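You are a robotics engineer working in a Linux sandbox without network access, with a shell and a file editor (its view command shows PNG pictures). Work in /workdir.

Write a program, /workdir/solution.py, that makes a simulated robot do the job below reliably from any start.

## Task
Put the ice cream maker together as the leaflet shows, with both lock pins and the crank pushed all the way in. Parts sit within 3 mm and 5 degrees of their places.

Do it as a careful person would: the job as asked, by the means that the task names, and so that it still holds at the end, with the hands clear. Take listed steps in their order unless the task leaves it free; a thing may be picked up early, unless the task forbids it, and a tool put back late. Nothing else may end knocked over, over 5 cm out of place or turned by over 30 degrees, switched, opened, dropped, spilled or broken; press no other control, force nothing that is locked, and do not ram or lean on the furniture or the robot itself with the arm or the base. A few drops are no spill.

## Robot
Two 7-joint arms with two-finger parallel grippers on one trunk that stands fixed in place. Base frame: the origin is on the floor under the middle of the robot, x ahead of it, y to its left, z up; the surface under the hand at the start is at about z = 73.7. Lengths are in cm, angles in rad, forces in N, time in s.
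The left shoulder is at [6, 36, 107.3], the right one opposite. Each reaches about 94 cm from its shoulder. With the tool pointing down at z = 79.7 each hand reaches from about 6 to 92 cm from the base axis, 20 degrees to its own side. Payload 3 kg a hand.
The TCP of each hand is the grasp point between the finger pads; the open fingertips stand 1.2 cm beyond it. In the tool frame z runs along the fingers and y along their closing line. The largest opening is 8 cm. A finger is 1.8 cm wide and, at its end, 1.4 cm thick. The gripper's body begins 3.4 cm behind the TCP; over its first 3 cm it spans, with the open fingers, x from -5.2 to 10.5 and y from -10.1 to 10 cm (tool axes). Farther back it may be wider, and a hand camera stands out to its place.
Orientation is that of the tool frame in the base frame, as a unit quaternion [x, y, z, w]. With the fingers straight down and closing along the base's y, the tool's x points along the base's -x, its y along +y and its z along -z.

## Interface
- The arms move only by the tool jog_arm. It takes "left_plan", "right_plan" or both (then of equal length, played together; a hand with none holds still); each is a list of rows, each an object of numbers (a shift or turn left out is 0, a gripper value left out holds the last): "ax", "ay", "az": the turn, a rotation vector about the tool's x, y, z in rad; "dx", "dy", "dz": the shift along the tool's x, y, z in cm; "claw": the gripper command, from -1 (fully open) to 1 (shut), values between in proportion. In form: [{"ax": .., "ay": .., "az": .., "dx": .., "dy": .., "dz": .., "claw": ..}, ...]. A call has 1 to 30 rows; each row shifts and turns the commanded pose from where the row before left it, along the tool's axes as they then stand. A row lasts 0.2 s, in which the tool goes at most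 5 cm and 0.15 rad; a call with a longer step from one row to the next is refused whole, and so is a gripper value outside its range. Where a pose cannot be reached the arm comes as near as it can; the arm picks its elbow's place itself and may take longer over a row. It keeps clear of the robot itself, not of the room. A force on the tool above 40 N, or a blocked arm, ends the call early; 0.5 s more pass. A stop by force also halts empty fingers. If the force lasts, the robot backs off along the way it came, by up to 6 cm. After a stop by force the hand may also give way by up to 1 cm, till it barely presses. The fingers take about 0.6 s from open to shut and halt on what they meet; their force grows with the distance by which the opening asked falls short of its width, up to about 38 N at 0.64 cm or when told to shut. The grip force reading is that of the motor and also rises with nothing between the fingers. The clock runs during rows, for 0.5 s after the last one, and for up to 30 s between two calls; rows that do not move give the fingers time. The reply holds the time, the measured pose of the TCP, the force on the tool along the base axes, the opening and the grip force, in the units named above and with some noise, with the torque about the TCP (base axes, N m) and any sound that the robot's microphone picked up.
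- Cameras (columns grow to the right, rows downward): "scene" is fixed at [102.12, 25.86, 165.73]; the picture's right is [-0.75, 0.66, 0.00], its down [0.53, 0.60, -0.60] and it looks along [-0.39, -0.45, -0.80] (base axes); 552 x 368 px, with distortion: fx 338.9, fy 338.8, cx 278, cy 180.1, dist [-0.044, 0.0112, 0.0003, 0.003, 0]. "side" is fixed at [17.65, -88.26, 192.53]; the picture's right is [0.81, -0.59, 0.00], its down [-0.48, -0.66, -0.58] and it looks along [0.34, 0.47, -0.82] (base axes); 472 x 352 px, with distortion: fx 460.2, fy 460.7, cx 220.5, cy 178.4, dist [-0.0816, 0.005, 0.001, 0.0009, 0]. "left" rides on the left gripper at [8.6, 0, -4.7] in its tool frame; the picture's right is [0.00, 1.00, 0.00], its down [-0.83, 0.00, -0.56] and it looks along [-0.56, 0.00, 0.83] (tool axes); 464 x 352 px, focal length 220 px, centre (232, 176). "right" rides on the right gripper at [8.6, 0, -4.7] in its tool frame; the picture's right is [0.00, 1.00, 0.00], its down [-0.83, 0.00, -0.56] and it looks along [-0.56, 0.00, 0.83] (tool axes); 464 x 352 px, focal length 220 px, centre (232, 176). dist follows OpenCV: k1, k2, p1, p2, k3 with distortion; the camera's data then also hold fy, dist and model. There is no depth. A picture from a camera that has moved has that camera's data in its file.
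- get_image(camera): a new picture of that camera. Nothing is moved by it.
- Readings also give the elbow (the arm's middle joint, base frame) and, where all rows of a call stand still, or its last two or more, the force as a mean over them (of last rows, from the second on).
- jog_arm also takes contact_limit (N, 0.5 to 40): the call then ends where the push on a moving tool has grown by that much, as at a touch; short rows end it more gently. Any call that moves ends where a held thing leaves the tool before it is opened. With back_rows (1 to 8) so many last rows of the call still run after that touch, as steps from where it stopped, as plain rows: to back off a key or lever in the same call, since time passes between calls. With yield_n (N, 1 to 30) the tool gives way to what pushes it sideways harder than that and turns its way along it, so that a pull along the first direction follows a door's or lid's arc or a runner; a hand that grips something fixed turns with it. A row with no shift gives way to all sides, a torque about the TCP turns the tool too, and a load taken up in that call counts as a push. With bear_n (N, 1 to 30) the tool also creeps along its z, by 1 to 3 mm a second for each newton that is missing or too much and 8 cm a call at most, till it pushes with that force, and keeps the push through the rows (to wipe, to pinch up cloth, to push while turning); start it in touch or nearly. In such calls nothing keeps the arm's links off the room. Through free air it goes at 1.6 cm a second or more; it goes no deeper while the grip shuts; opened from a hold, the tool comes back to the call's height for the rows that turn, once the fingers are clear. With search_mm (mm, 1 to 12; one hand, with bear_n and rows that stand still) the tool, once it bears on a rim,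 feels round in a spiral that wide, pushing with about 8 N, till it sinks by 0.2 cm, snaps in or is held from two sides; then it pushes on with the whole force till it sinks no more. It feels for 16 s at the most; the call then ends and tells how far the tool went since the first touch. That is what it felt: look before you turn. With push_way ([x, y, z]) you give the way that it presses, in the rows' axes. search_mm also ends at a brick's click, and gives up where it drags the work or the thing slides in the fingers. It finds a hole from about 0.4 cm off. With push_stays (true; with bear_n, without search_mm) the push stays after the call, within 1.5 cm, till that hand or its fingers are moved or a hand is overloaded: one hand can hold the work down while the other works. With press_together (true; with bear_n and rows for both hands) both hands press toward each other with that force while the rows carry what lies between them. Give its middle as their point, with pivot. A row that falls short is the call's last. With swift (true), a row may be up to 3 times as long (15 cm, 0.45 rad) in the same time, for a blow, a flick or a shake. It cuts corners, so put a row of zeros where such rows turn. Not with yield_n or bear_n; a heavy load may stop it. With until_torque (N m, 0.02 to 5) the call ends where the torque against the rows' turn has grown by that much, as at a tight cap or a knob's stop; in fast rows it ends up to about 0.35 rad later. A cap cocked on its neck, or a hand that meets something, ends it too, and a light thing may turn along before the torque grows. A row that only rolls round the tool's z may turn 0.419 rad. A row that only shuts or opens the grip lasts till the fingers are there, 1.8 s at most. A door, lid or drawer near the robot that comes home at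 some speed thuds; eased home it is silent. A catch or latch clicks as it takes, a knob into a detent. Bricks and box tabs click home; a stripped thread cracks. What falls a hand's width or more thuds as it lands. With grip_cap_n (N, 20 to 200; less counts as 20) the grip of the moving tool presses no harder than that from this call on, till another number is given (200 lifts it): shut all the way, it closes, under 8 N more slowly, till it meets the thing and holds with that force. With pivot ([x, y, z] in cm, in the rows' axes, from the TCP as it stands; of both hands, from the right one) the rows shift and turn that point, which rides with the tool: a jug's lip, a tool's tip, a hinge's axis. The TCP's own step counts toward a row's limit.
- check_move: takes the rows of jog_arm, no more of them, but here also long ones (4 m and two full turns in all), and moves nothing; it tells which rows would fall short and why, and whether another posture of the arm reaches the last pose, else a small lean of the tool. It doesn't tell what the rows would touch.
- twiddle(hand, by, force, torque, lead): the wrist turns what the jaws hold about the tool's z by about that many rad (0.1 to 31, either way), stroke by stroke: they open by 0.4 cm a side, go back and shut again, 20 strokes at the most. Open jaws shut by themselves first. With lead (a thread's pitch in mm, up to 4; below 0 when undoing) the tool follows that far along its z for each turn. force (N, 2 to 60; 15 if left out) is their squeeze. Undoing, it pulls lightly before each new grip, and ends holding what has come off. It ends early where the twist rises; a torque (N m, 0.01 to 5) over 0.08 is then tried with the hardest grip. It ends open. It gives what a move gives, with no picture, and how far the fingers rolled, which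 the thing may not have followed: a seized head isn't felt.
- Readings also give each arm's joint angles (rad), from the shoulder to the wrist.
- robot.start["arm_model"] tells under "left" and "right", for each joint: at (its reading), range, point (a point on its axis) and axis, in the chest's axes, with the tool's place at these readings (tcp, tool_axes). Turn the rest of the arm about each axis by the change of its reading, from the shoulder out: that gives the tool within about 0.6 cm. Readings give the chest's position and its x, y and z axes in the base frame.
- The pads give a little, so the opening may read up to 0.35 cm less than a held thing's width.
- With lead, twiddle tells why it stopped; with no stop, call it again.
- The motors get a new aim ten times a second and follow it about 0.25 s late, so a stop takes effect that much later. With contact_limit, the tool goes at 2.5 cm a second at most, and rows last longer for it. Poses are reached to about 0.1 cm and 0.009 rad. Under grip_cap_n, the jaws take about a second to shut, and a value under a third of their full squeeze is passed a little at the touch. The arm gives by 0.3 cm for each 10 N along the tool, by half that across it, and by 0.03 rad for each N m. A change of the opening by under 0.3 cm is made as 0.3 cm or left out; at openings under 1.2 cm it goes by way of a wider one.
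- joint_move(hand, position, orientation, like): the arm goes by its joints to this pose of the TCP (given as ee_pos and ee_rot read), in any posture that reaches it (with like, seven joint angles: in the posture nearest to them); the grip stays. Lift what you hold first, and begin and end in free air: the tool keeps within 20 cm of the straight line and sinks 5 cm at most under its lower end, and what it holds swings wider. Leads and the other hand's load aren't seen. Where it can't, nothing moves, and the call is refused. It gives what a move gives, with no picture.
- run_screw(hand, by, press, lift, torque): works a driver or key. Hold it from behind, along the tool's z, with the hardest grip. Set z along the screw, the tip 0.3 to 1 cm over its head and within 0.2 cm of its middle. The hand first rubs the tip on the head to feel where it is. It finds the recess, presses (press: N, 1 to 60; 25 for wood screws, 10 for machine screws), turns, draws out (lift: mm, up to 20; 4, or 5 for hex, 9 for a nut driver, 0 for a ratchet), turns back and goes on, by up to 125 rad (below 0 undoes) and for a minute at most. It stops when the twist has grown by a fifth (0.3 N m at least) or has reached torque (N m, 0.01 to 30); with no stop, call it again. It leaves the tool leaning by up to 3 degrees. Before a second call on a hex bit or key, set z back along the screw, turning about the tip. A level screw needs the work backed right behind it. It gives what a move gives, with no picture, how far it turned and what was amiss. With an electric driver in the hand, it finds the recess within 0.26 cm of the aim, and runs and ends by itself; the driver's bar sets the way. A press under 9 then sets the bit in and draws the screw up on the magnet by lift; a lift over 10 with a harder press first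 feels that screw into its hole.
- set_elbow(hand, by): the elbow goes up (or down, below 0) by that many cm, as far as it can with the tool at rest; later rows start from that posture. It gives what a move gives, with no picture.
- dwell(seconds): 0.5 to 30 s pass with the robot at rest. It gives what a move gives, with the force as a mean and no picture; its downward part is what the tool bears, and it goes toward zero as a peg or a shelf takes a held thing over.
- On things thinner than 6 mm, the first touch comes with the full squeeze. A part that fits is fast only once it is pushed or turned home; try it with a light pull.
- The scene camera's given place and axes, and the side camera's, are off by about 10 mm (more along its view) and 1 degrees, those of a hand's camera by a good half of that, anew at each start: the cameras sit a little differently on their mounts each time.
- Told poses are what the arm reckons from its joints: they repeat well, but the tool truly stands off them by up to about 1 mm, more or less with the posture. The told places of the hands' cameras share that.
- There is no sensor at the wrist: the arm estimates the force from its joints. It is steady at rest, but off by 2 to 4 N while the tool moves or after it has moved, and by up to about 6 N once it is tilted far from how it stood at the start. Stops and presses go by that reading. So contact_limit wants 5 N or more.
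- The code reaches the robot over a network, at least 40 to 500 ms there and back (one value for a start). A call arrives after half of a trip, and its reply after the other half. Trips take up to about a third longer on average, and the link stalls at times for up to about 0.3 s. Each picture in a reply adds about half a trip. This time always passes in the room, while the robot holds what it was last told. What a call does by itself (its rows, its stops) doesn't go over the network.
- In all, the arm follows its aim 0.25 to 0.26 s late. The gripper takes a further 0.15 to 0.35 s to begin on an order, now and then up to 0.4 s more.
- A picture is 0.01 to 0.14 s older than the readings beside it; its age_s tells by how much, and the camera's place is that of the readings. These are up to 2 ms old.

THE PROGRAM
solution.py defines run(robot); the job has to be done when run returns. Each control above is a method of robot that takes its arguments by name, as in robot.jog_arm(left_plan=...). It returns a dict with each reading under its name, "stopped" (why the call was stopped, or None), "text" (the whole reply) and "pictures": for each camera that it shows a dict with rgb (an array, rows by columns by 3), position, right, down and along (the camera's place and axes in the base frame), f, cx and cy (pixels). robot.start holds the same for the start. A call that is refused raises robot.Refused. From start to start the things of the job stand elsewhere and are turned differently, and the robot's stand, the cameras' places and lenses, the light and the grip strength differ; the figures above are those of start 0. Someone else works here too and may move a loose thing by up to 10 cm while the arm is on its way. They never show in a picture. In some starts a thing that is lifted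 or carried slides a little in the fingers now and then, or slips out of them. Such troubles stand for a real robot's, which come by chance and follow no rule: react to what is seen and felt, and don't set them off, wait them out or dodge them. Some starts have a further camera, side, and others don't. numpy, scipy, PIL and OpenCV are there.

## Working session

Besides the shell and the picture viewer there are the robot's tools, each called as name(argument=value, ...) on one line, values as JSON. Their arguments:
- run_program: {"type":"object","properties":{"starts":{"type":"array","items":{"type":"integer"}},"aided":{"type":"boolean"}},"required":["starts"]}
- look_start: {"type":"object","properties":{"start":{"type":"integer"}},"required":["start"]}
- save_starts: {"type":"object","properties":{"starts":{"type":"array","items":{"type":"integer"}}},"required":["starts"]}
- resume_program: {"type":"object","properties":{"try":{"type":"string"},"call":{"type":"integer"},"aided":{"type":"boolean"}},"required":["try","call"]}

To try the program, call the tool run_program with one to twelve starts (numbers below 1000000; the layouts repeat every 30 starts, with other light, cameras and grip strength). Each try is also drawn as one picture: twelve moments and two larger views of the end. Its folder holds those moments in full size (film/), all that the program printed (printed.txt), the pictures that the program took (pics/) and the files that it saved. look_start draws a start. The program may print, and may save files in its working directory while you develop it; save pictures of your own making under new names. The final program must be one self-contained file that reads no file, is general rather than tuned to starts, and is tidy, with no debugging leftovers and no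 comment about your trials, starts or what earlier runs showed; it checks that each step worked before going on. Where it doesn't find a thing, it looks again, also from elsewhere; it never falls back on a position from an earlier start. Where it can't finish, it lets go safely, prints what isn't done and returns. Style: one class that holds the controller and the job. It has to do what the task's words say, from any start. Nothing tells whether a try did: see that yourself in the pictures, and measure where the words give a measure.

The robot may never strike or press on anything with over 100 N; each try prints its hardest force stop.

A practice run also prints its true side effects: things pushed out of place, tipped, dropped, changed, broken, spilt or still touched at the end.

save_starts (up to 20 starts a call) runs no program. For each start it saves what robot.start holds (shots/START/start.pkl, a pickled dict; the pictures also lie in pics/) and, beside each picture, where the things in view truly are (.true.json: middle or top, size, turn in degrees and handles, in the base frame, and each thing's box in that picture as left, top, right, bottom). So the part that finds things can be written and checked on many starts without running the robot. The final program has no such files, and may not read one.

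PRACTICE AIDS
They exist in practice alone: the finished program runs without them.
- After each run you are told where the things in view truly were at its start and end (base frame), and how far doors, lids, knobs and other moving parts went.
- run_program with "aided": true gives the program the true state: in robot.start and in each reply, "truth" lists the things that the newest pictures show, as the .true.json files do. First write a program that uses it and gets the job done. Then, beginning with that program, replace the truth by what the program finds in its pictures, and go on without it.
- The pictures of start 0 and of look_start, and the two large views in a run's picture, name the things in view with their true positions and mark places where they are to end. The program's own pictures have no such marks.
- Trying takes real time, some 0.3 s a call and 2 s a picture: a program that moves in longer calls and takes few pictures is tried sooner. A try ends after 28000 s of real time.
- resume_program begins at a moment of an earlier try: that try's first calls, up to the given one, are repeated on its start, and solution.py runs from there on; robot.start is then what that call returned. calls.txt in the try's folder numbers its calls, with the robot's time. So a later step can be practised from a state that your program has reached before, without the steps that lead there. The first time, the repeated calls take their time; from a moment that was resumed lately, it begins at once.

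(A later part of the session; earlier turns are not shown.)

run_program(starts=[398,400,410,383,387,392,405,416], aided=true)

```text
start 398: the program ran to its end; ended at 1143 s after 493 calls; force stops 0; side effects: none; picture: runs/046_start398/film.png
truly, at the start (base frame, cm): ice cream tub middle [77.0, 20.2, 82.2], turned 69.0 degrees; cream can middle [63.7, 57.5, 80.6], turned -97.0 degrees; dasher middle [61.6, 45.1, 82.3], turned -97.0 degrees; can cover middle [80.0, 55.4, 76.4], turned 31.0 degrees; drive gear middle [76.0, 43.3, 75.8], turned -97.0 degrees; gear frame middle [83.3, -11.9, 78.1], turned -92.0 degrees; lock pin middle [66.4, -2.9, 76.0], turned -92.0 degrees; lock pin middle [66.2, -8.9, 76.0], turned -92.0 degrees; hand crank middle [70.9, -13.8, 76.2], turned -92.0 degrees; gear tray middle [74.8, -11.6, 75.3], turned -92.0 degrees
truly, at the end (base frame, cm): ice cream tub middle [62.6, 16.4, 82.2], turned -43.0 degrees; cream can middle [62.6, 16.2, 81.2], turned -83.0 degrees; dasher middle [62.6, 16.3, 83.3], turned -135.0 degrees; can cover middle [62.7, 16.3, 87.0], turned -130.0 degrees; drive gear middle [62.7, 16.4, 88.9], turned -110.0 degrees; gear frame middle [62.6, 16.5, 90.3], turned -43.0 degrees; lock pin middle [67.9, 10.3, 88.6], turned -43.0 degrees; lock pin middle [56.0, 21.3, 88.6], turned 137.0 degrees; hand crank middle [69.6, 10.1, 87.9], turned -42.0 degrees
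[186] cover: the tub is no longer where it was
[350] pin 2: the pin 2 slipped out of the fingers
END can [0.1 -0.1 -1. ] 0; das [0.1 -0.1 1.1] 1; cov [0.1 -0.  4.8] 0; gea [0.1 0.1 6.7] 0; fra [-0.1 0.1 8.1] 0; pin [8. -0.8 6.4] 22; pin [-8.2 -0.9 6.4] 152; cra [9.4 0.2 5.7] 91
cpu 162 pics 130 done 8 MB 395

start 400: the program ran to its end; ended at 1063 s after 508 calls; force stops 0; side effects: none; picture: runs/046_start400/film.png
truly, at the start (base frame, cm): ice cream tub middle [79.3, 14.1, 81.0], turned 26.0 degrees; cream can middle [66.7, 47.5, 79.4], turned 8.0 degrees; dasher middle [67.7, 37.6, 81.1], turned -84.0 degrees; can cover middle [81.3, 48.9, 75.2], turned 142.0 degrees; drive gear middle [82.1, 39.2, 74.6], turned -84.0 degrees; gear frame middle [83.6, -18.9, 76.9], turned 107.0 degrees; lock pin middle [63.6, -13.0, 74.8], turned -78.0 degrees; lock pin middle [64.8, -18.8, 74.8], turned -78.0 degrees; hand crank middle [70.5, -22.6, 75.0], turned -78.0 degrees; gear tray middle [73.8, -19.5, 74.1], turned -78.0 degrees; can tray middle [74.4, 44.9, 74.8], turned -84.0 degrees
truly, at the end (base frame, cm): ice cream tub middle [63.2, 7.5, 81.0], turned -61.0 degrees; cream can middle [63.3, 7.5, 80.0], turned 39.0 degrees; dasher middle [63.2, 7.5, 82.1], turned -151.0 degrees; can cover middle [63.3, 7.6, 85.8], turned 21.0 degrees; drive gear middle [63.2, 7.5, 87.7], turned 158.0 degrees; gear frame middle [63.2, 7.5, 89.1], turned -61.0 degrees; lock pin middle [66.3, 0.0, 87.3], turned -62.0 degrees; lock pin middle [58.5, 14.2, 87.3], turned -61.0 degrees; hand crank middle [67.7, -0.9, 86.6], turned -62.0 degrees
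[120] can: the can is no longer where it was
END can [0.  0.1 -1. ] 0; das [0. 0. 1.1] 0; cov [-0.  0.1 4.8] 0; gea [0. 0. 6.7] 0; fra [0. 0. 8.1] 0; pin [8.1 -0.9 6.3] 22; pin [-8.1 -0.9 6.3] 13; cra [9.5 -0.1 5.6] 89
cpu 182 pics 136 done 8 MB 396

start 410: the program ran to its end; ended at 1012 s after 511 calls; force stops 0; side effects: none; picture: runs/046_start410/film.png
truly, at the start (base frame, cm): ice cream tub middle [83.5, 16.2, 81.2], turned 123.0 degrees; cream can middle [60.7, 46.8, 79.6], turned 68.0 degrees; dasher middle [70.5, 37.4, 81.3], turned -55.0 degrees; can cover middle [71.8, 56.0, 75.5], turned -137.0 degrees; drive gear middle [82.4, 45.7, 74.8], turned -55.0 degrees; gear frame middle [93.5, -16.3, 76.9], turned -81.0 degrees; lock pin middle [71.7, -7.7, 75.0], turned -71.0 degrees; lock pin middle [73.6, -13.4, 75.0], turned -71.0 degrees; hand crank middle [79.8, -16.3, 75.2], turned -71.0 degrees; can tray middle [73.0, 47.0, 75.0], turned -55.0 degrees; gear tray middle [82.7, -12.9, 74.4], turned -71.0 degrees
truly, at the end (base frame, cm): ice cream tub middle [66.7, 12.6, 81.2], turned -50.0 degrees; cream can middle [66.8, 12.7, 80.2], turned 49.0 degrees; can cover middle [66.8, 12.6, 86.1], turned -153.0 degrees; drive gear middle [66.8, 12.6, 87.9], turned -136.0 degrees; gear frame middle [66.7, 12.7, 89.3], turned -50.0 degrees; lock pin middle [71.2, 5.9, 87.6], turned -52.0 degrees; lock pin middle [60.8, 18.2, 87.6], turned -49.0 degrees; hand crank middle [72.8, 5.3, 87.0], turned -50.0 degrees
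[204] frame: no hand could get at the frame
[262] frame: the frame is no longer where it was
END can [-0.  0.1 -1. ] 0; cov [0.1 0.1 4.9] 0; gea [0.1 0.1 6.7] 0; fra [-0.1 0.1 8.1] 0; pin [8. -0.9 6.4] 18; pin [-8.1 -0.9 6.4] 13; cra [9.5 -0.  5.8] 89
cpu 173 pics 132 done 8 MB 394

start 383: the program ran to its end; ended at 974 s after 491 calls; force stops 0; side effects: none; picture: runs/046_start383/film.png
truly, at the start (base frame, cm): ice cream tub middle [75.8, 15.5, 81.8], turned -9.0 degrees; cream can middle [60.8, 54.7, 80.2], turned -179.0 degrees; dasher middle [57.3, 39.9, 81.9], turned -91.0 degrees; can cover middle [72.5, 53.5, 76.1], turned -134.0 degrees; drive gear middle [71.8, 39.8, 75.4], turned -91.0 degrees; gear frame middle [83.4, -17.4, 77.5], turned 112.0 degrees; lock pin middle [65.8, -6.7, 75.6], turned -73.0 degrees; lock pin middle [67.5, -12.4, 75.6], turned -73.0 degrees; hand crank middle [73.5, -15.6, 75.8], turned -73.0 degrees; gear tray middle [76.6, -12.3, 75.0], turned -73.0 degrees; can tray middle [64.9, 46.4, 75.7], turned -91.0 degrees
truly, at the end (base frame, cm): ice cream tub middle [64.9, -1.2, 81.8], turned -61.0 degrees; cream can middle [64.9, -1.2, 80.8], turned -175.0 degrees; dasher middle [64.8, -1.2, 82.9], turned -151.0 degrees; can cover middle [64.9, -1.2, 86.7], turned -164.0 degrees; drive gear middle [64.8, -1.1, 88.5], turned -101.0 degrees; gear frame middle [64.9, -1.1, 89.9], turned -61.0 degrees; lock pin middle [68.0, -8.6, 88.2], turned -61.0 degrees; lock pin middle [60.1, 5.5, 88.2], turned -61.0 degrees; hand crank middle [69.4, -9.4, 87.5], turned -61.0 degrees
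[364] crank: the right arm did not get where it should
END can [0. 0. -1.] 0; das [-0. -0.1 1.1] 0; cov [0. 0. 4.9] 0; gea [-0.1 -0.  6.7] 0; fra [-0.1 0.  8.1] 0; pin [8. -0.9 6.4] 15; pin [-8.2 -0.9 6.4] 5; cra [9.4 -0.  5.7] 89
cpu 168 pics 127 done 8 MB 391

start 387: the program ran to its end; ended at 842 s after 413 calls; force stops 0; side effects: none; picture: runs/046_start387/film.png
truly, at the start (base frame, cm): ice cream tub middle [80.6, -10.3, 81.6], turned -178.0 degrees; cream can middle [76.1, 26.9, 80.0], turned -72.0 degrees; dasher middle [74.4, 16.2, 81.7], turned -90.0 degrees; can cover middle [91.7, 30.9, 75.9], turned -26.0 degrees; drive gear middle [88.9, 16.3, 75.2], turned -90.0 degrees; gear frame middle [76.7, -44.0, 77.3], turned -148.0 degrees; lock pin middle [59.8, -27.0, 75.4], turned -101.0 degrees; lock pin middle [58.7, -32.9, 75.4], turned -101.0 degrees; hand crank middle [62.6, -38.5, 75.6], turned -101.0 degrees; can tray middle [81.9, 22.8, 75.4], turned -90.0 degrees; gear tray middle [66.8, -36.9, 74.8], turned -101.0 degrees
truly, at the end (base frame, cm): ice cream tub middle [64.3, -1.7, 81.6], turned -33.0 degrees; cream can middle [64.3, -1.7, 80.6], turned -44.0 degrees; dasher middle [64.3, -1.8, 82.7], turned -124.0 degrees; can cover middle [64.3, -1.8, 86.5], turned -152.0 degrees; drive gear middle [64.3, -1.9, 88.3], turned -33.0 degrees; gear frame middle [64.3, -1.7, 89.7], turned -33.0 degrees; lock pin middle [70.6, -6.9, 87.9], turned -34.0 degrees; lock pin middle [57.0, 1.9, 88.0], turned -32.0 degrees; hand crank middle [72.1, -7.0, 87.3], turned -33.0 degrees
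END can [0. 0. -1.] 0; das [0.1 -0.1 1.1] 0; cov [0.1 -0.1 4.9] 0; gea [0.1 -0.2 6.7] 0; fra [0. 0. 8.1] 0; pin [8.1 -0.9 6.3] 17; pin [-8.1 -1.  6.4] 14; cra [9.4 -0.2 5.7] 88
cpu 169 pics 108 done 8 MB 395

start 392: the program ran to its end; ended at 1705 s after 670 calls; force stops 0; side effects: none; picture: runs/046_start392/film.png
truly, at the start (base frame, cm): ice cream tub middle [76.1, -14.1, 81.7], turned -180.0 degrees; cream can middle [72.7, 19.9, 80.1], turned 171.0 degrees; dasher middle [72.0, 8.3, 81.8], turned -108.0 degrees; can cover middle [89.5, 15.3, 76.0], turned -108.0 degrees; drive gear middle [85.8, 3.9, 75.3], turned -108.0 degrees; gear frame middle [73.7, -48.9, 77.6], turned 63.0 degrees; lock pin middle [57.6, -34.0, 75.5], turned -104.0 degrees; lock pin middle [56.2, -39.8, 75.5], turned -104.0 degrees; hand crank middle [59.7, -45.6, 75.7], turned -104.0 degrees; gear tray middle [64.0, -44.3, 74.9], turned -104.0 degrees
truly, at the end (base frame, cm): ice cream tub middle [62.7, -7.9, 81.7], turned -29.0 degrees; cream can middle [62.7, -8.0, 80.7], turned -158.0 degrees; dasher middle [62.6, -7.9, 82.8], turned -118.0 degrees; can cover middle [62.6, -7.9, 86.6], turned 134.0 degrees; drive gear middle [62.6, -7.8, 88.4], turned -77.0 degrees; gear frame middle [62.6, -8.0, 89.9], turned -29.0 degrees; lock pin middle [55.1, -4.8, 88.1], turned -29.0 degrees; lock pin middle [69.3, -12.6, 88.1], turned -28.0 degrees; hand crank middle [73.1, -17.5, 88.2], turned -29.0 degrees
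[665] Stopped: the crank could not be fitted. Not done: crank
END can [0. -0.1 -1. ] 0; das [-0.1 -0.  1.1] 0; cov [-0.1 -0.  4.9] 0; gea [-0.1 0.  6.7] 0; fra [-0. -0.1 8.2] 3; pin [-8.2 -1.  6.4] 16; pin [8.1 -0.9 6.4] 12; cra [13.8 -3.4 6.5] 34
cpu 311 pics 159 done 7 MB 390

start 405: the program ran to its end; ended at 957 s after 478 calls; force stops 0; side effects: none; picture: runs/046_start405/film.png
truly, at the start (base frame, cm): ice cream tub middle [80.6, 0.2, 82.0], turned 80.0 degrees; cream can middle [66.4, 35.1, 80.4], turned 5.0 degrees; dasher middle [64.6, 25.9, 82.1], turned -86.0 degrees; can cover middle [80.9, 38.0, 76.3], turned -54.0 degrees; drive gear middle [79.1, 27.0, 75.6], turned -86.0 degrees; gear frame middle [85.4, -33.8, 77.9], turned -87.0 degrees; lock pin middle [71.6, -19.1, 75.8], turned -101.0 degrees; lock pin middle [70.4, -25.0, 75.8], turned -101.0 degrees; hand crank middle [74.2, -30.6, 76.0], turned -101.0 degrees; can tray middle [71.7, 33.0, 75.9], turned -86.0 degrees; gear tray middle [78.5, -29.1, 75.2], turned -101.0 degrees
truly, at the end (base frame, cm): ice cream tub middle [63.8, 7.3, 82.0], turned -38.0 degrees; cream can middle [63.8, 7.2, 81.0], turned 59.0 degrees; dasher middle [63.8, 7.2, 83.1], turned -129.0 degrees; can cover middle [63.8, 7.3, 86.9], turned -151.0 degrees; drive gear middle [63.8, 7.3, 88.7], turned -126.0 degrees; gear frame middle [63.7, 7.3, 90.1], turned -38.0 degrees; lock pin middle [56.8, 11.6, 88.4], turned -38.0 degrees; lock pin middle [69.5, 1.6, 88.4], turned -39.0 degrees; hand crank middle [71.2, 1.5, 87.7], turned -38.0 degrees
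END can [0.1 -0.1 -1. ] 0; das [0.1 -0.1 1.1] 0; cov [-0.  0.  4.9] 0; gea [-0.  0.  6.7] 0; fra [-0.1 -0.1 8.1] 0; pin [-8.2 -0.9 6.4] 5; pin [8. -1.  6.4] 17; cra [9.4 -0.  5.7] 91
cpu 171 pics 130 done 8 MB 393

start 416: the program ran to its end; ended at 762 s after 399 calls; force stops 0; side effects: none; picture: runs/046_start416/film.png
truly, at the start (base frame, cm): ice cream tub middle [75.6, -9.5, 81.9], turned -152.0 degrees; cream can middle [71.9, 25.4, 80.3], turned -88.0 degrees; dasher middle [71.7, 12.9, 82.0], turned -88.0 degrees; can cover middle [83.4, 22.2, 76.2], turned -14.0 degrees; drive gear middle [86.2, 13.3, 75.5], turned -88.0 degrees; gear frame middle [76.3, -37.8, 77.8], turned -95.0 degrees; lock pin middle [60.0, -27.7, 75.7], turned -95.0 degrees; lock pin middle [59.4, -33.7, 75.7], turned -95.0 degrees; hand crank middle [63.8, -39.0, 75.9], turned -95.0 degrees; can tray middle [79.0, 19.6, 75.7], turned -88.0 degrees
truly, at the end (base frame, cm): ice cream tub middle [64.4, -4.1, 81.9], turned -33.0 degrees; cream can middle [64.4, -4.0, 80.9], turned -67.0 degrees; dasher middle [64.3, -4.0, 83.0], turned -124.0 degrees; can cover middle [64.4, -4.1, 86.8], turned -78.0 degrees; drive gear middle [64.5, -4.1, 88.6], turned -32.0 degrees; gear frame middle [64.3, -4.0, 90.0], turned -33.0 degrees; lock pin middle [70.6, -9.2, 88.3], turned -35.0 degrees; lock pin middle [57.1, -0.4, 88.3], turned -32.0 degrees; hand crank middle [72.2, -9.2, 87.6], turned -33.0 degrees
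END can [-0.1 0.1 -1. ] 0; das [-0.1 0.  1.1] 0; cov [0. 0. 4.9] 0; gea [0.1 0.1 6.7] 0; fra [-0.1 0.  8.1] 0; pin [8. -0.9 6.4] 20; pin [-8.1 -0.9 6.4] 8; cra [9.3 -0.  5.7] 90
cpu 146 pics 106 done 8 MB 394
```

```bash
cd /workdir; cat dev/lg.sh; cat dev/hooks.py; grep -n "crank" runs/046_start392/log.txt | head -5
```

```text
#!/bin/sh
# lg.sh run from to
awk -F'[][]' -v a=$2 -v b=$3 '$2>=a && $2<=b' /workdir/runs/$1*/log.txt | sed 's/!! stops so far: [0-9]*, the hardest at [0-9]* N//; s/(the readings are from after the stop); the commanded pose is now the measured one//; s/  */ /g; s/contact_limit/cl/' | cut -c1-${4:-220}


# ================= development logging (not part of the final program)
import pickle, time, traceback, sys
np.set_printoptions(suppress=True, precision=2, linewidth=220)
LOG = []; VIEWS = []; FITS = []; STATE = SimpleNamespace(truth=None, n=0, job=None, last={})
TN = {'ice cream tub': 'tub', 'cream can': 'can', 'dasher': 'dasher', 'can cover': 'cover', 'drive gear': 'gear', 'gear frame': 'frame', 'can tray': 'tray', 'gear tray': 'tray', 'lock pin': 'pin', 'hand crank': 'crank'}
def log(*a): LOG.append(f'[{STATE.n}] ' + ' '.join(map(str, a)))
class Spy:
    def __init__(s, r): s.r = r; s.start = r.start; s.Refused = r.Refused
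    def __getattr__(s, k):
        def f(**kw):
            o = getattr(s.r, k)(**kw); STATE.n += 1
            STATE.truth = o.get('truth') or STATE.truth
            extra = [l[:260] for l in o['text'].split('\n') if not l.startswith(('left_', 'right_', 'clock', 'chest', 'left joints allow', 'right joints allow', 'every row', 'stops so far'))]
            if k == 'jog_arm':
                h = 'left' if 'left_plan' in kw else 'right'; rows = kw[h + '_plan']
                who = '>'.join(f.name for f in traceback.extract_stack()[-7:-1] if f.name not in ('play', 'w', 'run', 'install', 'attempt'))
                log('   .', h[0], who, len(rows), 't', o['clock'], np.array(o[h + '_ee_pos']), 'F', np.array(o[h + '_wrist_force']).round(), 'w', o[h + '_grip_width'], o[h + '_grip_force'], 'j', round(o[h + '_joint angles'][2], 1),
                    {a: b for a, b in kw.items() if 'plan' not in a} or '', f"Fo {np.round(o[OTHER[h] + '_wrist_force'])} {o[OTHER[h] + '_ee_pos']}" if 'push' in who and 'aim' not in who and '>brace' not in who else '', ('!! ' + ' | '.join(extra)) if extra else '')
            elif k == 'joint_move': log('UNWIND', kw['hand'], STATE.job.readings[kw['hand'] + '_joint angles'], o[kw['hand'] + '_joint angles'], extra)
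            elif k != 'get_image' and extra: log('   .', k, extra)
            return o
        return f
_mv = make_view
def make_view(*a):
    v = _mv(*a); v.id = len(VIEWS); v.truth = STATE.truth; v.name = str(STATE.n); VIEWS.append(v)
    if STATE.job.poses.get('pin 2') is not None:
        for o in VIEWS[:-14]: pack(o)
    return v
def pack(v):
    if v.smooth is not None: v.smooth = None; v.blind = v.blind.astype('f4'); v.rgb = cv2.imencode('.png', v.rgb)[1]
def versus(kind, pose, truth):
    kind = kind.split()[-1]; c = transform(pose, SHAPES[kind].middle); ts = [t for t in truth or [] if TN.get(t['name']) == kind]
    if not ts: return f'at {c}'
    t = min(ts, key=lambda t: norm(c - t['centre']))
    return f"err {c - t['centre']} yaw {wrap(heading(pose[:, 0]) - t['yaw']):.1f} tilt {between(pose[:3, 2], UP):.1f}/{t['tilt']}"
_fit = fit
def fit(shape, pose, views, axes, spread, blind=(), reach=8):
    r = _fit(shape, pose, views, axes, spread, blind, reach); k = next((k for k in SHAPES if SHAPES[k] is shape), 'pads')
    FITS.append(dict(n=STATE.n, kind=k, pose=pose, views=[v.id for v in views], axes=axes, spread=spread, reach=reach, out=r, world=dict(STATE.job.poses), held=STATE.job.held and STATE.job.held.name, by='fit_from' if any(f.name == 'see_held' for f in traceback.extract_stack()) else 'refit')); return r
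def hook(name, after=None, before=None):
    f = getattr(Assembler, name)
    def w(s, *a, **kw):
        n = len(FITS)
        if before: log(before(s, *a))
        r = f(s, *a, **kw)
        if after: log(after(s, r, FITS[n:], *a))
        return r
    setattr(Assembler, name, w)
def fits_line(fs):
    if not fs: return 'no candidates'
    b = max(fs, key=lambda f: f['out'][1])
    return f"{b['kind']} n={len(fs)} v={len(b['views'])} share {b['out'][1]:.2f} moved {norm((b['out'][0] - b['pose'])[:3, 3]):.2f} " + versus(b['kind'], b['out'][0], sum([VIEWS[i].truth or [] for i in b['views'][::-1]], []))
hook('refit', lambda s, r, fs, *a: f"  refit {'ok' if r else 'FAIL'} " + fits_line(fs))
hook('see_held', lambda s, r, fs, *a: '  held ' + fits_line(fs) + f' inhand {s.held.pose[:3, 3]} short {s.short_by(s.held.name):.1f} askew {between((s.tool(s.held.hand) @ s.held.pose)[:3, :3] @ STEPS[s.held.name].way, s.way_in(s.held.name)):.0f}')
def grip_line(s, n, h, r): return f'{h} {r.pose[:3, 3]} lean {np.degrees(s.posture(h, s.poses[n] @ r.pose)[0]).round()} roll {s.posture(h, s.poses[n] @ r.pose)[2]:.0f} strain {s.strain(h, s.poses[n] @ r.pose):.1f}'
hook('choose_grip', lambda s, r, fs, n: f'  grip {n} ' + ('None' if r is None else grip_line(s, n, *r)))
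hook('slide_tub', before=lambda s, g: f'SLIDE {s.poses["tub"][:2, 3]} {heading(s.poses["tub"][:, 0]):.0f} -> {g[:2, 3]} {heading(g[:, 0]):.0f} {s.station_costs(g[None])[0].round(1)}')
hook('hand_over', lambda s, r, fs: f'HANDOVER {r}', lambda s: 'HANDOVER')
hook('set_down', before=lambda s: 'SETDOWN')
SNAPS = {}
def snap(s): SNAPS[STATE.n] = pickle.dumps({k: v for k, v in vars(s).items() if k not in ('robot', 'readings') and not callable(v)} | {'readings': {k: v for k, v in s.readings.items() if k != 'pictures'}})
hook('attempt', before=lambda s, n: snap(s) or f'ATTEMPT {n} t={s.readings["clock"]}')
hook('choose_seat', before=lambda s: snap(s) or '  SEAT')
hook('release', before=lambda s, *a: f'  release short {s.short_by(s.held.name):.2f}')
hook('inspect', lambda s, r, fs, n, h: f'INSPECT {n} {r} {np.array(s.seat_error(n))} {(inv(STEPS[n].seat) @ inv(s.poses["tub"]) @ s.poses[n])[:3, 3]}')
_print = print
def print(*a): log('PRINT', *a); _print(f'[{STATE.n}]', *a)
def verdict(robot):
    ts = robot.get_image(camera='scene').get('truth')
    if not ts: return
    tub = next(t for t in ts if t['name'] == 'ice cream tub'); T = inv(shift(*tub['centre']) @ rz(tub['yaw']))
    _print('END ' + '; '.join(f"{TN[t['name']][:3]} {transform(T, t['centre']).round(1)} {t['tilt']}" for t in ts if TN.get(t['name'], 'tub') not in ('tub', 'tray')).replace('  ', ' ').replace('[ ', '['))
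def begin(robot): return Assembler(robot)
def work(job): job.run()
def run(robot):
    job = STATE.job = begin(Spy(robot)); t = time.process_time()
    try: work(job); verdict(robot)
    except Exception: log(traceback.format_exc()); _print(traceback.format_exc()[-100:])
    finally:
        _print('cpu', round(time.process_time() - t), 'pics', len(VIEWS), 'done', len(job.done), 'MB', __import__('resource').getrusage(0).ru_maxrss // 1024)
        open('log.txt', 'w').write('\n'.join(LOG) + '\n')
        for v in VIEWS: pack(v)
        pickle.dump(dict(views=[vars(v) for v in VIEWS], fits=FITS, clutter=job.clutter, table=job.table, snaps=SNAPS), open('dump.pkl', 'wb'))
28:[33]   refit ok crank n=6 v=14 share 0.57 moved 0.19 err [0.01 0.05 0.04] yaw -0.3 tilt 90.3/0
361:[346] ATTEMPT crank t=791.0
364:[350]   refit ok crank n=1 v=2 share 0.55 moved 0.31 err [-0.04  0.04  0.21] yaw -0.0 tilt 89.0/0
365:[351]   grip crank right [ 0.32 -0.49 -1.75] lean [ -3. -11.   0.] roll -47 strain 0.2
368:[354]   refit ok crank n=1 v=1 share 0.56 moved 0.03 err [-0.    0.06  0.22] yaw -0.3 tilt 89.0/0
```

View /workdir/runs/046_start392/film.png

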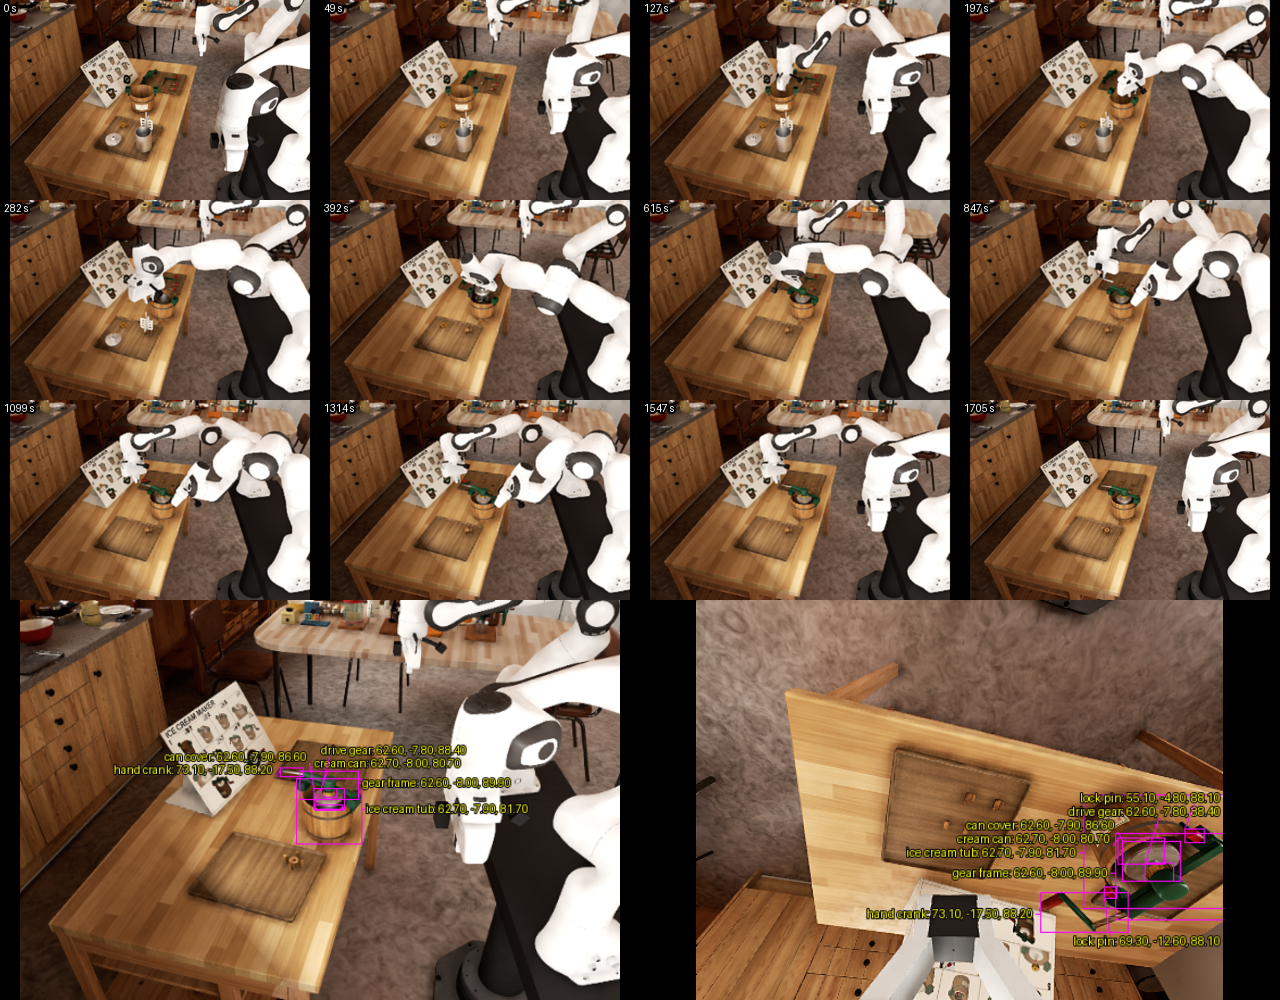

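```bash
cd /workdir; sh dev/lg.sh 046_start392 358 480 250
```

```text
[358] . r pick>take_hold>settle 1 t 815.2 [ 60.66 -47.39 80.42] F [0. 1. 0.] w 2.17 0.1 j 0.3 
[359] . r pick>take_hold>creep 15 t 819.1 [ 61.38 -47.52 76.46] F [-0. 1. -0.] w 2.17 0.1 j 0.3 {'cl': 7} 
[360] . r pick>take_hold>set_fingers 1 t 820.7 [ 61.36 -47.56 76.45] F [-0. 1. -1.] w 0.77 26.8 j 0.3 
[361] . r pick>move 5 t 822.6 [ 61.33 -47.63 79.52] F [ 1. 1. -0.] w 0.77 26.8 j 0.3 
[362] . r pick>move 8 t 825.2 [ 61.39 -47.58 97.15] F [ 0. 2. -1.] w 0.77 26.8 j 0.7 
[363] held crank n=34 v=1 share 0.49 moved 0.10 err [ 0.07 0.11 -0.07] yaw -0.2 tilt 89.5/0 inhand [-1.78 0.37 0.73] short 8.9 askew 73
[363] SEAT
[366] . l push_in>brace>set_fingers 1 t 828.7 [ 37.97 41.99 112.08] F [1. 1. 2.] w 0.0 21.0 j 0.1 
[367] . l push_in>brace>travel>move 24 t 834.5 [52.93 -1.67 92.16] F [-2. -0. 2.] w 0.0 20.9 j 0.5 
[368] refit ok framed tub n=1 v=1 share 0.51 moved 0.13 err [ 0.09 0.02 -0.07] yaw 0.2 tilt 0.0/0
[369] . l push_in>brace>move 3 t 837.1 [53.57 -1.97 89.33] F [-2. 1. 4.] w 0.0 21.5 j 0.4 
[370] . l push_in>brace>settle>move 2 t 838.4 [54.4 -2.46 89.28] F [-2. 1. 2.] w 0.0 20.9 j 0.4 
[371] . r push_in>aim>travel>move 19 t 843.3 [ 82.82 -21.51 95.71] F [ 0. 0. -2.] w 0.77 26.7 j 0.8 
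[372] held crank n=34 v=1 share 0.54 moved 0.73 err [ 0.07 -0. -0.59] yaw 0.1 tilt 99.9/3 inhand [-1.67 0.26 1.16] short 11.8 askew 1
[373] . r push_in>aim>move 3 t 847.0 [ 75.96 -17.48 96.01] F [-1. 0. -3.] w 0.77 27.6 j 0.9 
[374] held crank n=9 v=1 share 0.49 moved 0.07 err [-0.01 -0.03 -0.04] yaw 0.6 tilt 90.1/0 inhand [-1.72 0.29 1.12] short 3.8 askew 0
[374] refit ok framed tub n=1 v=2 share 0.41 moved 0.13 err [-0.02 -0.03 -0. ] yaw -0.3 tilt 0.0/0
[375] . r push_in>aim>move 4 t 850.8 [ 78.4 -19.4 92.12] F [-0. 1. -3.] w 0.77 26.8 j 0.8 
[376] held crank n=9 v=1 share 0.45 moved 0.18 err [ 0.02 -0.05 0.04] yaw 0.6 tilt 88.5/0 inhand [-1.71 0.26 0.95] short 7.1 askew 0
[377] . r push_in>aim>settle>move 1 t 852.9 [ 78.34 -19.14 91.9 ] F [ 1. 1. -2.] w 0.77 27.0 j 0.8 
[378] . r push_in>aim>settle 1 t 854.0 [ 78.23 -19.18 91.96] F [ 1. 1. -1.] w 0.77 26.9 j 0.8 
[379] . r push_in>start_in>feel 28 t 860.8 [ 76.59 -18.56 92.24] F [ 4. -1. -2.] w 0.77 26.7 j 0.8 {'cl': 18.9} Fo [-0. 1. 2.] [54.08, -2.36, 89.1] !! stopped in row 28 (right hand): the force on the tool changed by as much as was asked; the commande
[380] . r push_in>start_in>feel_round 10 t 869.1 [ 75.26 -18.12 92.86] F [ 4. -1. -3.] w 0.77 26.8 j 0.8 {'bear_n': 27, 'search_mm': 5, 'push_way': [0.028696668188021253, 0.9993902110016658, -0.01989239525426352]} Fo [-1. 0. 2.] [53.8, -2.24, 88.95] 
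[381] . r push_in>start_in>settle>move 3 t 870.7 [ 76.37 -17.9 92.1 ] F [-1. 0. 1.] w 0.77 26.3 j 0.8 Fo [-1. 1. 3.] [53.79, -2.23, 88.97] 
[382] . r push_in>start_in>settle 1 t 871.8 [ 76.41 -17.95 92.03] F [-3. 4. 2.] w 0.77 26.9 j 0.8 Fo [-1. 1. 3.] [53.78, -2.23, 88.97] 
[383] . r push_in>start_in>settle 1 t 873.0 [ 76.44 -17.98 91.98] F [-4. 5. 2.] w 0.77 26.7 j 0.8 Fo [-1. 1. 3.] [53.79, -2.22, 88.97] 
[384] . l push_in>start_in>move 3 t 874.6 [54.35 -2.45 89.22] F [-2. 1. 0.] w 0.0 21.0 j 0.4 Fo [-3. 5. 2.] [76.44, -17.98, 91.96] 
[385] held crank n=9 v=1 share 0.48 moved 0.16 err [-0.07 -0.03 -0.01] yaw 0.3 tilt 89.7/1 inhand [-1.67 0.26 1.1 ] short 4.7 askew 1
[386] . l push_in>push_home 1 t 876.6 [54.38 -2.42 89.22] F [-3. 1. 0.] w 0.0 21.1 j 0.4 Fo [-3. 4. 1.] [76.45, -18.0, 91.95] 
[387] . r push_in>push_home>feel 11 t 880.1 [ 75.89 -18.48 92.04] F [ 6. -0. -0.] w 0.77 26.8 j 0.8 {'cl': 20} Fo [-0. 1. 2.] [54.17, -2.36, 89.08] !! stopped in row 11 (right hand): the force on the tool changed by as much as was asked; the commande
[388] . r push_in>push_home>move 1 t 881.4 [ 75.93 -18.44 92.07] F [ 3. 1. -1.] w 0.77 27.0 j 0.8 Fo [-0. 1. 2.] [54.16, -2.34, 89.09] 
[389] . l push_in>unbrace>move 4 t 883.2 [52.9 -1.54 89.08] F [-1. -1. 3.] w 0.0 20.9 j 0.4 Fo [ 4. 1. -1.] [75.94, -18.43, 92.09] 
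[389] release short 4.50
[390] . r push_in>release>set_fingers 1 t 884.8 [ 75.89 -18.35 92.05] F [-0. 3. 1.] w 1.78 0.1 j 0.8 Fo [-1. -1. 3.] [52.89, -1.53, 89.07] 
[391] . r push_in>release>move 5 t 886.7 [ 76.3 -19.43 96. ] F [-1. 1. -1.] w 1.78 0.0 j 0.8 Fo [-0. -1. 3.] [52.89, -1.53, 89.07] 
[392] . l inspect>look_at>park>travel>move 20 t 891.7 [ 37.88 41.92 112.13] F [1. 2. 0.] w 0.0 21.4 j 0.2 
[393] . r inspect>look_at>travel>move 17 t 896.0 [ 67. -11.06 101.05] F [-1. 1. -1.] w 1.78 0.1 j 0.7 
[395] . r inspect>look_at>travel>move 13 t 900.3 [ 67.4 -12.15 100.96] F [0. 1. 0.] w 1.78 0.1 j 0.8 
[396] refit ok framed tub n=1 v=2 share 0.42 moved 0.25 err [-0.12 -0.05 -0.1 ] yaw 0.4 tilt 0.0/0
[396] refit ok crank n=361 v=2 share 0.59 moved 0.86 err [-0.03 0.05 -0.2 ] yaw -0.9 tilt 78.0/14
[396] INSPECT crank False [4.48 0.83 2.34] [ 4.48 -0.23 -0.8 ]
[398] . l work>recover>move 1 t 928.9 [ 37.88 41.92 112.13] F [-0. 2. 2.] w 0.0 21.1 j 0.2 
[399] . r work>recover>move 1 t 930.0 [ 67.39 -12.18 100.98] F [1. 0. 0.] w 1.78 0.0 j 0.8 
[400] . r recover>park>travel>move 16 t 934.2 [ 38.07 -42.08 112.21] F [ 0. 0. -0.] w 1.78 0.0 j 0.4 
[401] . r locate>look_at>travel>move 15 t 938.2 [ 58.79 -8.42 102.8 ] F [-1. 1. -1.] w 1.78 0.1 j 1.0 
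[403] . r locate>look_at>travel>move 13 t 942.5 [ 60.51 -12.17 102.79] F [-0. 0. 0.] w 1.78 0.0 j 1.1 
[404] refit ok framed tub n=1 v=2 share 0.40 moved 0.03 err [-0.09 -0.04 -0.09] yaw 0.3 tilt 0.0/0
[404] ATTEMPT crank t=942.5
[405] . r locate>look_at>travel>move 16 t 947.9 [ 70.43 -18.54 106.17] F [-0. 1. -0.] w 1.78 0.1 j 0.9 
[407] . r locate>look_at>travel>move 13 t 952.2 [ 70.98 -20.94 106.28] F [ 2. 1. -1.] w 1.78 0.0 j 0.9 
[408] refit ok crank n=1 v=2 share 0.67 moved 0.13 err [-0.01 0.03 -0.13] yaw -0.2 tilt 78.7/14
[410] . r press_in>brace>park>travel>move 15 t 957.4 [ 38.05 -42.01 111.98] F [2. 0. 0.] w 1.78 0.1 j 0.5 
[411] UNWIND right [-0.846, -0.874, 0.525, 2.595, 0.405, 1.363, -0.581] [-0.134, -0.749, -0.044, 2.618, -0.03, 1.265, -0.159] []
[413] . l press_in>brace>set_fingers 1 t 961.4 [ 37.88 41.92 112.12] F [2. 2. 2.] w 0.0 21.1 j 0.2 
[414] . l press_in>brace>travel>move 19 t 966.2 [52.92 -1.48 92.24] F [-2. 2. 2.] w 0.0 21.2 j 0.5 
[415] refit ok framed tub n=1 v=1 share 0.46 moved 0.19 err [ 0.08 0.04 -0.07] yaw 1.0 tilt 0.0/0
[416] . l press_in>brace>move 3 t 968.9 [53.59 -1.82 89.17] F [-2. -0. 2.] w 0.0 21.3 j 0.4 
[417] . l press_in>brace>settle>move 2 t 970.3 [54.38 -2.3 89.3 ] F [0. 1. 1.] w 0.0 20.9 j 0.4 
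[418] . r press_in>set_fingers 1 t 971.9 [ 38.03 -42.04 112.03] F [ 1. 0. -0.] w 0.0 20.6 j -0.0 
[419] . r press_in>travel>move 19 t 976.8 [ 79.44 -18.1 91.78] F [ 1. 0. -1.] w 0.0 21.0 j 0.1 
[420] . l press_in>push_home 1 t 977.9 [54.38 -2.29 89.3 ] F [0. 2. 2.] w 0.0 21.0 j 0.4 Fo [ 1. 0. -1.] [79.43, -18.1, 91.83] 
[421] . r press_in>push_home>feel 10 t 980.9 [ 78.45 -17.8 91.87] F [ 7. -4. -3.] w 0.0 21.4 j 0.1 {'cl': 20} Fo [-1. 2. 2.] [54.39, -2.29, 89.29] 
[422] . l press_in>push_home 1 t 982.1 [54.37 -2.33 89.25] F [-5. 5. 2.] w 0.0 21.1 j 0.4 Fo [ 7. -4. -3.] [78.42, -17.76, 91.88] 
[423] . r press_in>push_home>feel 10 t 985.1 [ 77.58 -17.35 92.27] F [ 16. -10. 4.] w 0.0 21.6 j 0.1 {'cl': 20} Fo [-8. 5. 0.] [54.28, -2.33, 89.19] 
[424] . l press_in>push_home 1 t 986.2 [54.33 -2.26 89.21] F [-9. 6. 1.] w 0.0 21.1 j 0.4 Fo [ 15. -10. 4.] [77.54, -17.33, 92.29] 
[425] . r press_in>push_home>feel 12 t 988.8 [ 77.09 -17.14 92.49] F [ 1. -0. 0.] w 0.0 20.9 j 0.1 {'cl': 20} Fo [-0. 1. 2.] [54.24, -2.19, 89.15] !! stopped in row 8 (right hand): the force on the tool changed by as much as was asked; the commanded 
[426] . r press_in>push_home>move 1 t 989.9 [ 77.11 -17.14 92.49] F [ 1. 0. -0.] w 0.0 20.8 j 0.1 Fo [-0. 1. 2.] [54.24, -2.18, 89.16] 
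[427] . r press_in>move 7 t 992.3 [ 79.48 -18.26 91.89] F [ 0. 0. -1.] w 0.0 20.9 j 0.1 
[428] . l press_in>unbrace>move 4 t 994.1 [53.03 -1.42 89.23] F [-0. -2. 2.] w 0.0 20.9 j 0.4 
[429] . l inspect>look_at>park>travel>move 20 t 999.0 [ 37.98 42.07 112.01] F [2. 2. 0.] w 0.0 20.5 j 0.2 
[430] . r inspect>look_at>travel>move 14 t 1002.8 [ 67.01 -11. 100.93] F [1. 1. 0.] w 0.0 21.0 j 0.1 
[432] . r inspect>look_at>travel>move 13 t 1007.0 [ 67.38 -12.33 101. ] F [-0. 2. 0.] w 0.0 21.1 j 0.1 
[433] refit ok framed tub n=1 v=2 share 0.43 moved 0.38 err [-0.1 -0.04 -0.11] yaw 0.5 tilt 0.0/0
[433] refit ok crank n=361 v=2 share 0.57 moved 0.22 err [ 0.05 -0.02 -0.18] yaw 0.1 tilt 77.5/16
[433] INSPECT crank False [4.58 0.96 7.93] [ 4.57 -0.2 -1.14]
[435] . l work>recover>move 1 t 1037.4 [ 37.98 42.06 112.01] F [1. 0. 1.] w 0.0 21.0 j 0.2 
[436] . r work>recover>move 1 t 1038.6 [ 67.39 -12.33 101. ] F [-0. 2. 0.] w 0.0 21.3 j 0.1 
[437] . r recover>park>travel>move 16 t 1042.8 [ 37.94 -41.88 111.97] F [ 0. 1. -2.] w 0.0 20.6 j -0.1 
[438] . r locate>look_at>travel>move 15 t 1046.8 [ 58.62 -8.32 102.84] F [ 0. -0. -1.] w 0.0 21.4 j 0.3 
[440] . r locate>look_at>travel>move 13 t 1051.2 [ 60.31 -12.07 102.77] F [ 0. 1. -0.] w 0.0 21.0 j 0.3 
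[441] refit ok framed tub n=1 v=2 share 0.40 moved 0.03 err [-0.07 -0.02 -0.1 ] yaw 0.3 tilt 0.0/0
[441] ATTEMPT crank t=1051.2
[442] . r locate>look_at>travel>move 16 t 1056.6 [ 70.28 -18.47 105.87] F [ 0. 0. -1.] w 0.0 20.9 j 0.1 
[444] . r locate>look_at>travel>move 13 t 1060.9 [ 70.87 -20.82 106.12] F [-0. 0. -1.] w 0.0 21.5 j 0.2 
[445] refit ok crank n=1 v=2 share 0.65 moved 0.05 err [ 0.03 -0.02 -0.22] yaw 0.0 tilt 77.4/16
[447] . r press_in>brace>park>travel>move 15 t 1066.2 [ 37.89 -42.01 112.01] F [ 2. 2. -0.] w 0.0 20.8 j -0.0 
[449] . l press_in>brace>set_fingers 1 t 1067.8 [ 37.98 42.06 112.01] F [2. 1. 2.] w 0.0 20.6 j 0.2 
[450] . l press_in>brace>travel>move 19 t 1072.6 [52.8 -1.42 92.07] F [-1. 2. 4.] w 0.0 20.9 j 0.6 
[451] refit ok framed tub n=1 v=1 share 0.46 moved 0.19 err [ 0.09 0.06 -0.07] yaw 0.9 tilt 0.0/0
[452] . l press_in>brace>move 3 t 1075.1 [53.38 -1.62 89.16] F [-1. 0. 3.] w 0.0 21.3 j 0.5 
[453] . l press_in>brace>settle>move 2 t 1076.6 [54.28 -2.18 89.31] F [-2. 2. 3.] w 0.0 20.8 j 0.5 
[454] . l press_in>brace>settle 1 t 1077.7 [54.25 -2.18 89.23] F [-0. 1. 2.] w 0.0 21.3 j 0.5 
[455] . r press_in>set_fingers 1 t 1078.9 [ 37.94 -42.01 112. ] F [-1. 1. -1.] w 0.0 21.7 j -0.0 
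[456] . r press_in>travel>move 19 t 1083.6 [ 79.36 -18.26 91.93] F [1. 1. 0.] w 0.0 21.0 j 0.2 
[457] . l press_in>push_home 1 t 1084.8 [54.22 -2.15 89.26] F [1. 1. 2.] w 0.0 21.0 j 0.5 Fo [1. 0. 0.] [79.35, -18.28, 91.83] 
[458] . r press_in>push_home>feel 10 t 1087.7 [ 78.28 -17.44 91.93] F [ 2. -1. -1.] w 0.0 21.6 j 0.2 {'cl': 20} Fo [ 2. -0. 2.] [54.22, -2.16, 89.25] 
[459] . l press_in>push_home 1 t 1088.9 [54.22 -2.23 89.27] F [2. 1. 2.] w 0.0 20.9 j 0.5 Fo [ 2. -1. -0.] [78.28, -17.45, 91.92] 
[460] . r press_in>push_home>feel 10 t 1091.9 [ 77.39 -17.31 92.27] F [11. -7. 3.] w 0.0 20.9 j 0.2 {'cl': 20} Fo [-2. 3. 2.] [54.17, -2.18, 89.23] 
[461] . l press_in>push_home 1 t 1093.0 [54.16 -2.19 89.22] F [-2. 2. 2.] w 0.0 21.1 j 0.5 Fo [12. -7. 3.] [77.38, -17.3, 92.27] 
[462] . r press_in>push_home>feel 12 t 1095.8 [ 76.81 -16.93 92.55] F [ 1. -0. 2.] w 0.0 21.3 j 0.2 {'cl': 20} Fo [-1. 2. 3.] [54.05, -2.12, 89.16] !! stopped in row 9 (right hand): the force on the tool changed by as much as was asked; the commanded
[463] . r press_in>push_home>move 1 t 1097.1 [ 76.9 -17.08 92.49] F [ 1. -1. 0.] w 0.0 21.4 j 0.2 Fo [-1. 2. 3.] [54.04, -2.13, 89.16] 
[464] . r press_in>move 7 t 1099.5 [ 79.23 -18.1 91.81] F [-0. 1. -2.] w 0.0 21.0 j 0.2 
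[465] . l press_in>unbrace>move 4 t 1101.3 [52.82 -1.36 89.14] F [0. 1. 2.] w 0.0 21.4 j 0.5 
[466] . l inspect>look_at>park>travel>move 20 t 1106.3 [ 37.93 42.02 112.17] F [-0. 1. 1.] w 0.0 21.2 j 0.2 
[467] . r inspect>look_at>travel>move 14 t 1110.0 [ 66.79 -10.93 100.97] F [ 0. -1. -1.] w 0.0 20.8 j 0.1 
[469] . r inspect>look_at>travel>move 13 t 1114.3 [ 67.27 -12.17 100.95] F [ 1. 0. -2.] w 0.0 21.7 j 0.2 
[470] refit ok framed tub n=1 v=2 share 0.42 moved 0.38 err [-0.08 0. -0.09] yaw -0.1 tilt 0.0/0
[470] refit ok crank n=361 v=2 share 0.56 moved 0.13 err [-0.06 0.02 -0.11] yaw -0.6 tilt 76.2/17
[470] INSPECT crank False [4.55 0.91 8.09] [ 4.53 -0.08 -1.11]
[472] . l work>recover>move 1 t 1142.9 [ 37.93 41.98 112.17] F [0. 2. 1.] w 0.0 21.1 j 0.2 
[473] . r work>recover>move 1 t 1144.1 [ 67.27 -12.17 100.95] F [ 1. 0. -2.] w 0.0 21.1 j 0.2 
[474] . r recover>park>travel>move 16 t 1148.2 [ 38.1 -42.15 112.18] F [ 0. 1. -0.] w 0.0 20.7 j -0.1 
[475] . r locate>look_at>travel>move 15 t 1152.3 [ 58.45 -8.15 102.69] F [-0. -1. -0.] w 0.0 20.6 j 0.3 
[477] . r locate>look_at>travel>move 13 t 1156.6 [ 60.19 -11.99 102.81] F [ 1. 0. -0.] w 0.0 21.0 j 0.4 
[478] refit ok framed tub n=1 v=2 share 0.41 moved 0.07 err [-0.02 -0.02 -0.11] yaw 0.2 tilt 0.0/0
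[478] ATTEMPT crank t=1156.6
[479] . r locate>look_at>travel>move 16 t 1162.0 [ 70.17 -18.32 105.97] F [0. 0. 0.] w 0.0 21.3 j 0.2 
```

```bash
cd /workdir/dev; cat show.py | head -40; python3 show.py 2 046_start392:376:raw 046_start392:385:raw 046_start392:394:raw 046_start392:396:raw 046_start392:408:raw 046_start392:445:raw
```

```text
# show.py run:n[:kind] ...  overlay of the best fit at call n (last view)
from lib import *
ims=[];ds={}
for a in sys.argv[2:]:
    r,n,*k=a.split(':'); d=ds.get(r) or ds.setdefault(r,load(r))
    fs=[f for f in d.fits if f['n']==int(n) and (not k or f['kind']==k[0])]
    if k and k[0]=='raw':
        v=view_at(d,int(n)); im=cv2.copyMakeBorder(np.ascontiguousarray(v.rgb[:,2:462,::-1]),0,108,0,0,0); cv2.putText(im,v.name,(3,14),0,0.45,(0,255,255),1); ims.append(im); continue
    f=max(fs,key=lambda f:f['out'][1]); v=d.views[f['views'][int(k[1]) if len(k)>1 else -1]]
    ims.append(overlay(v,[(f['kind'],f['out'][0])],blind=screens_of(f),margin=25))
sheet(ims,int(sys.argv[1]))
```

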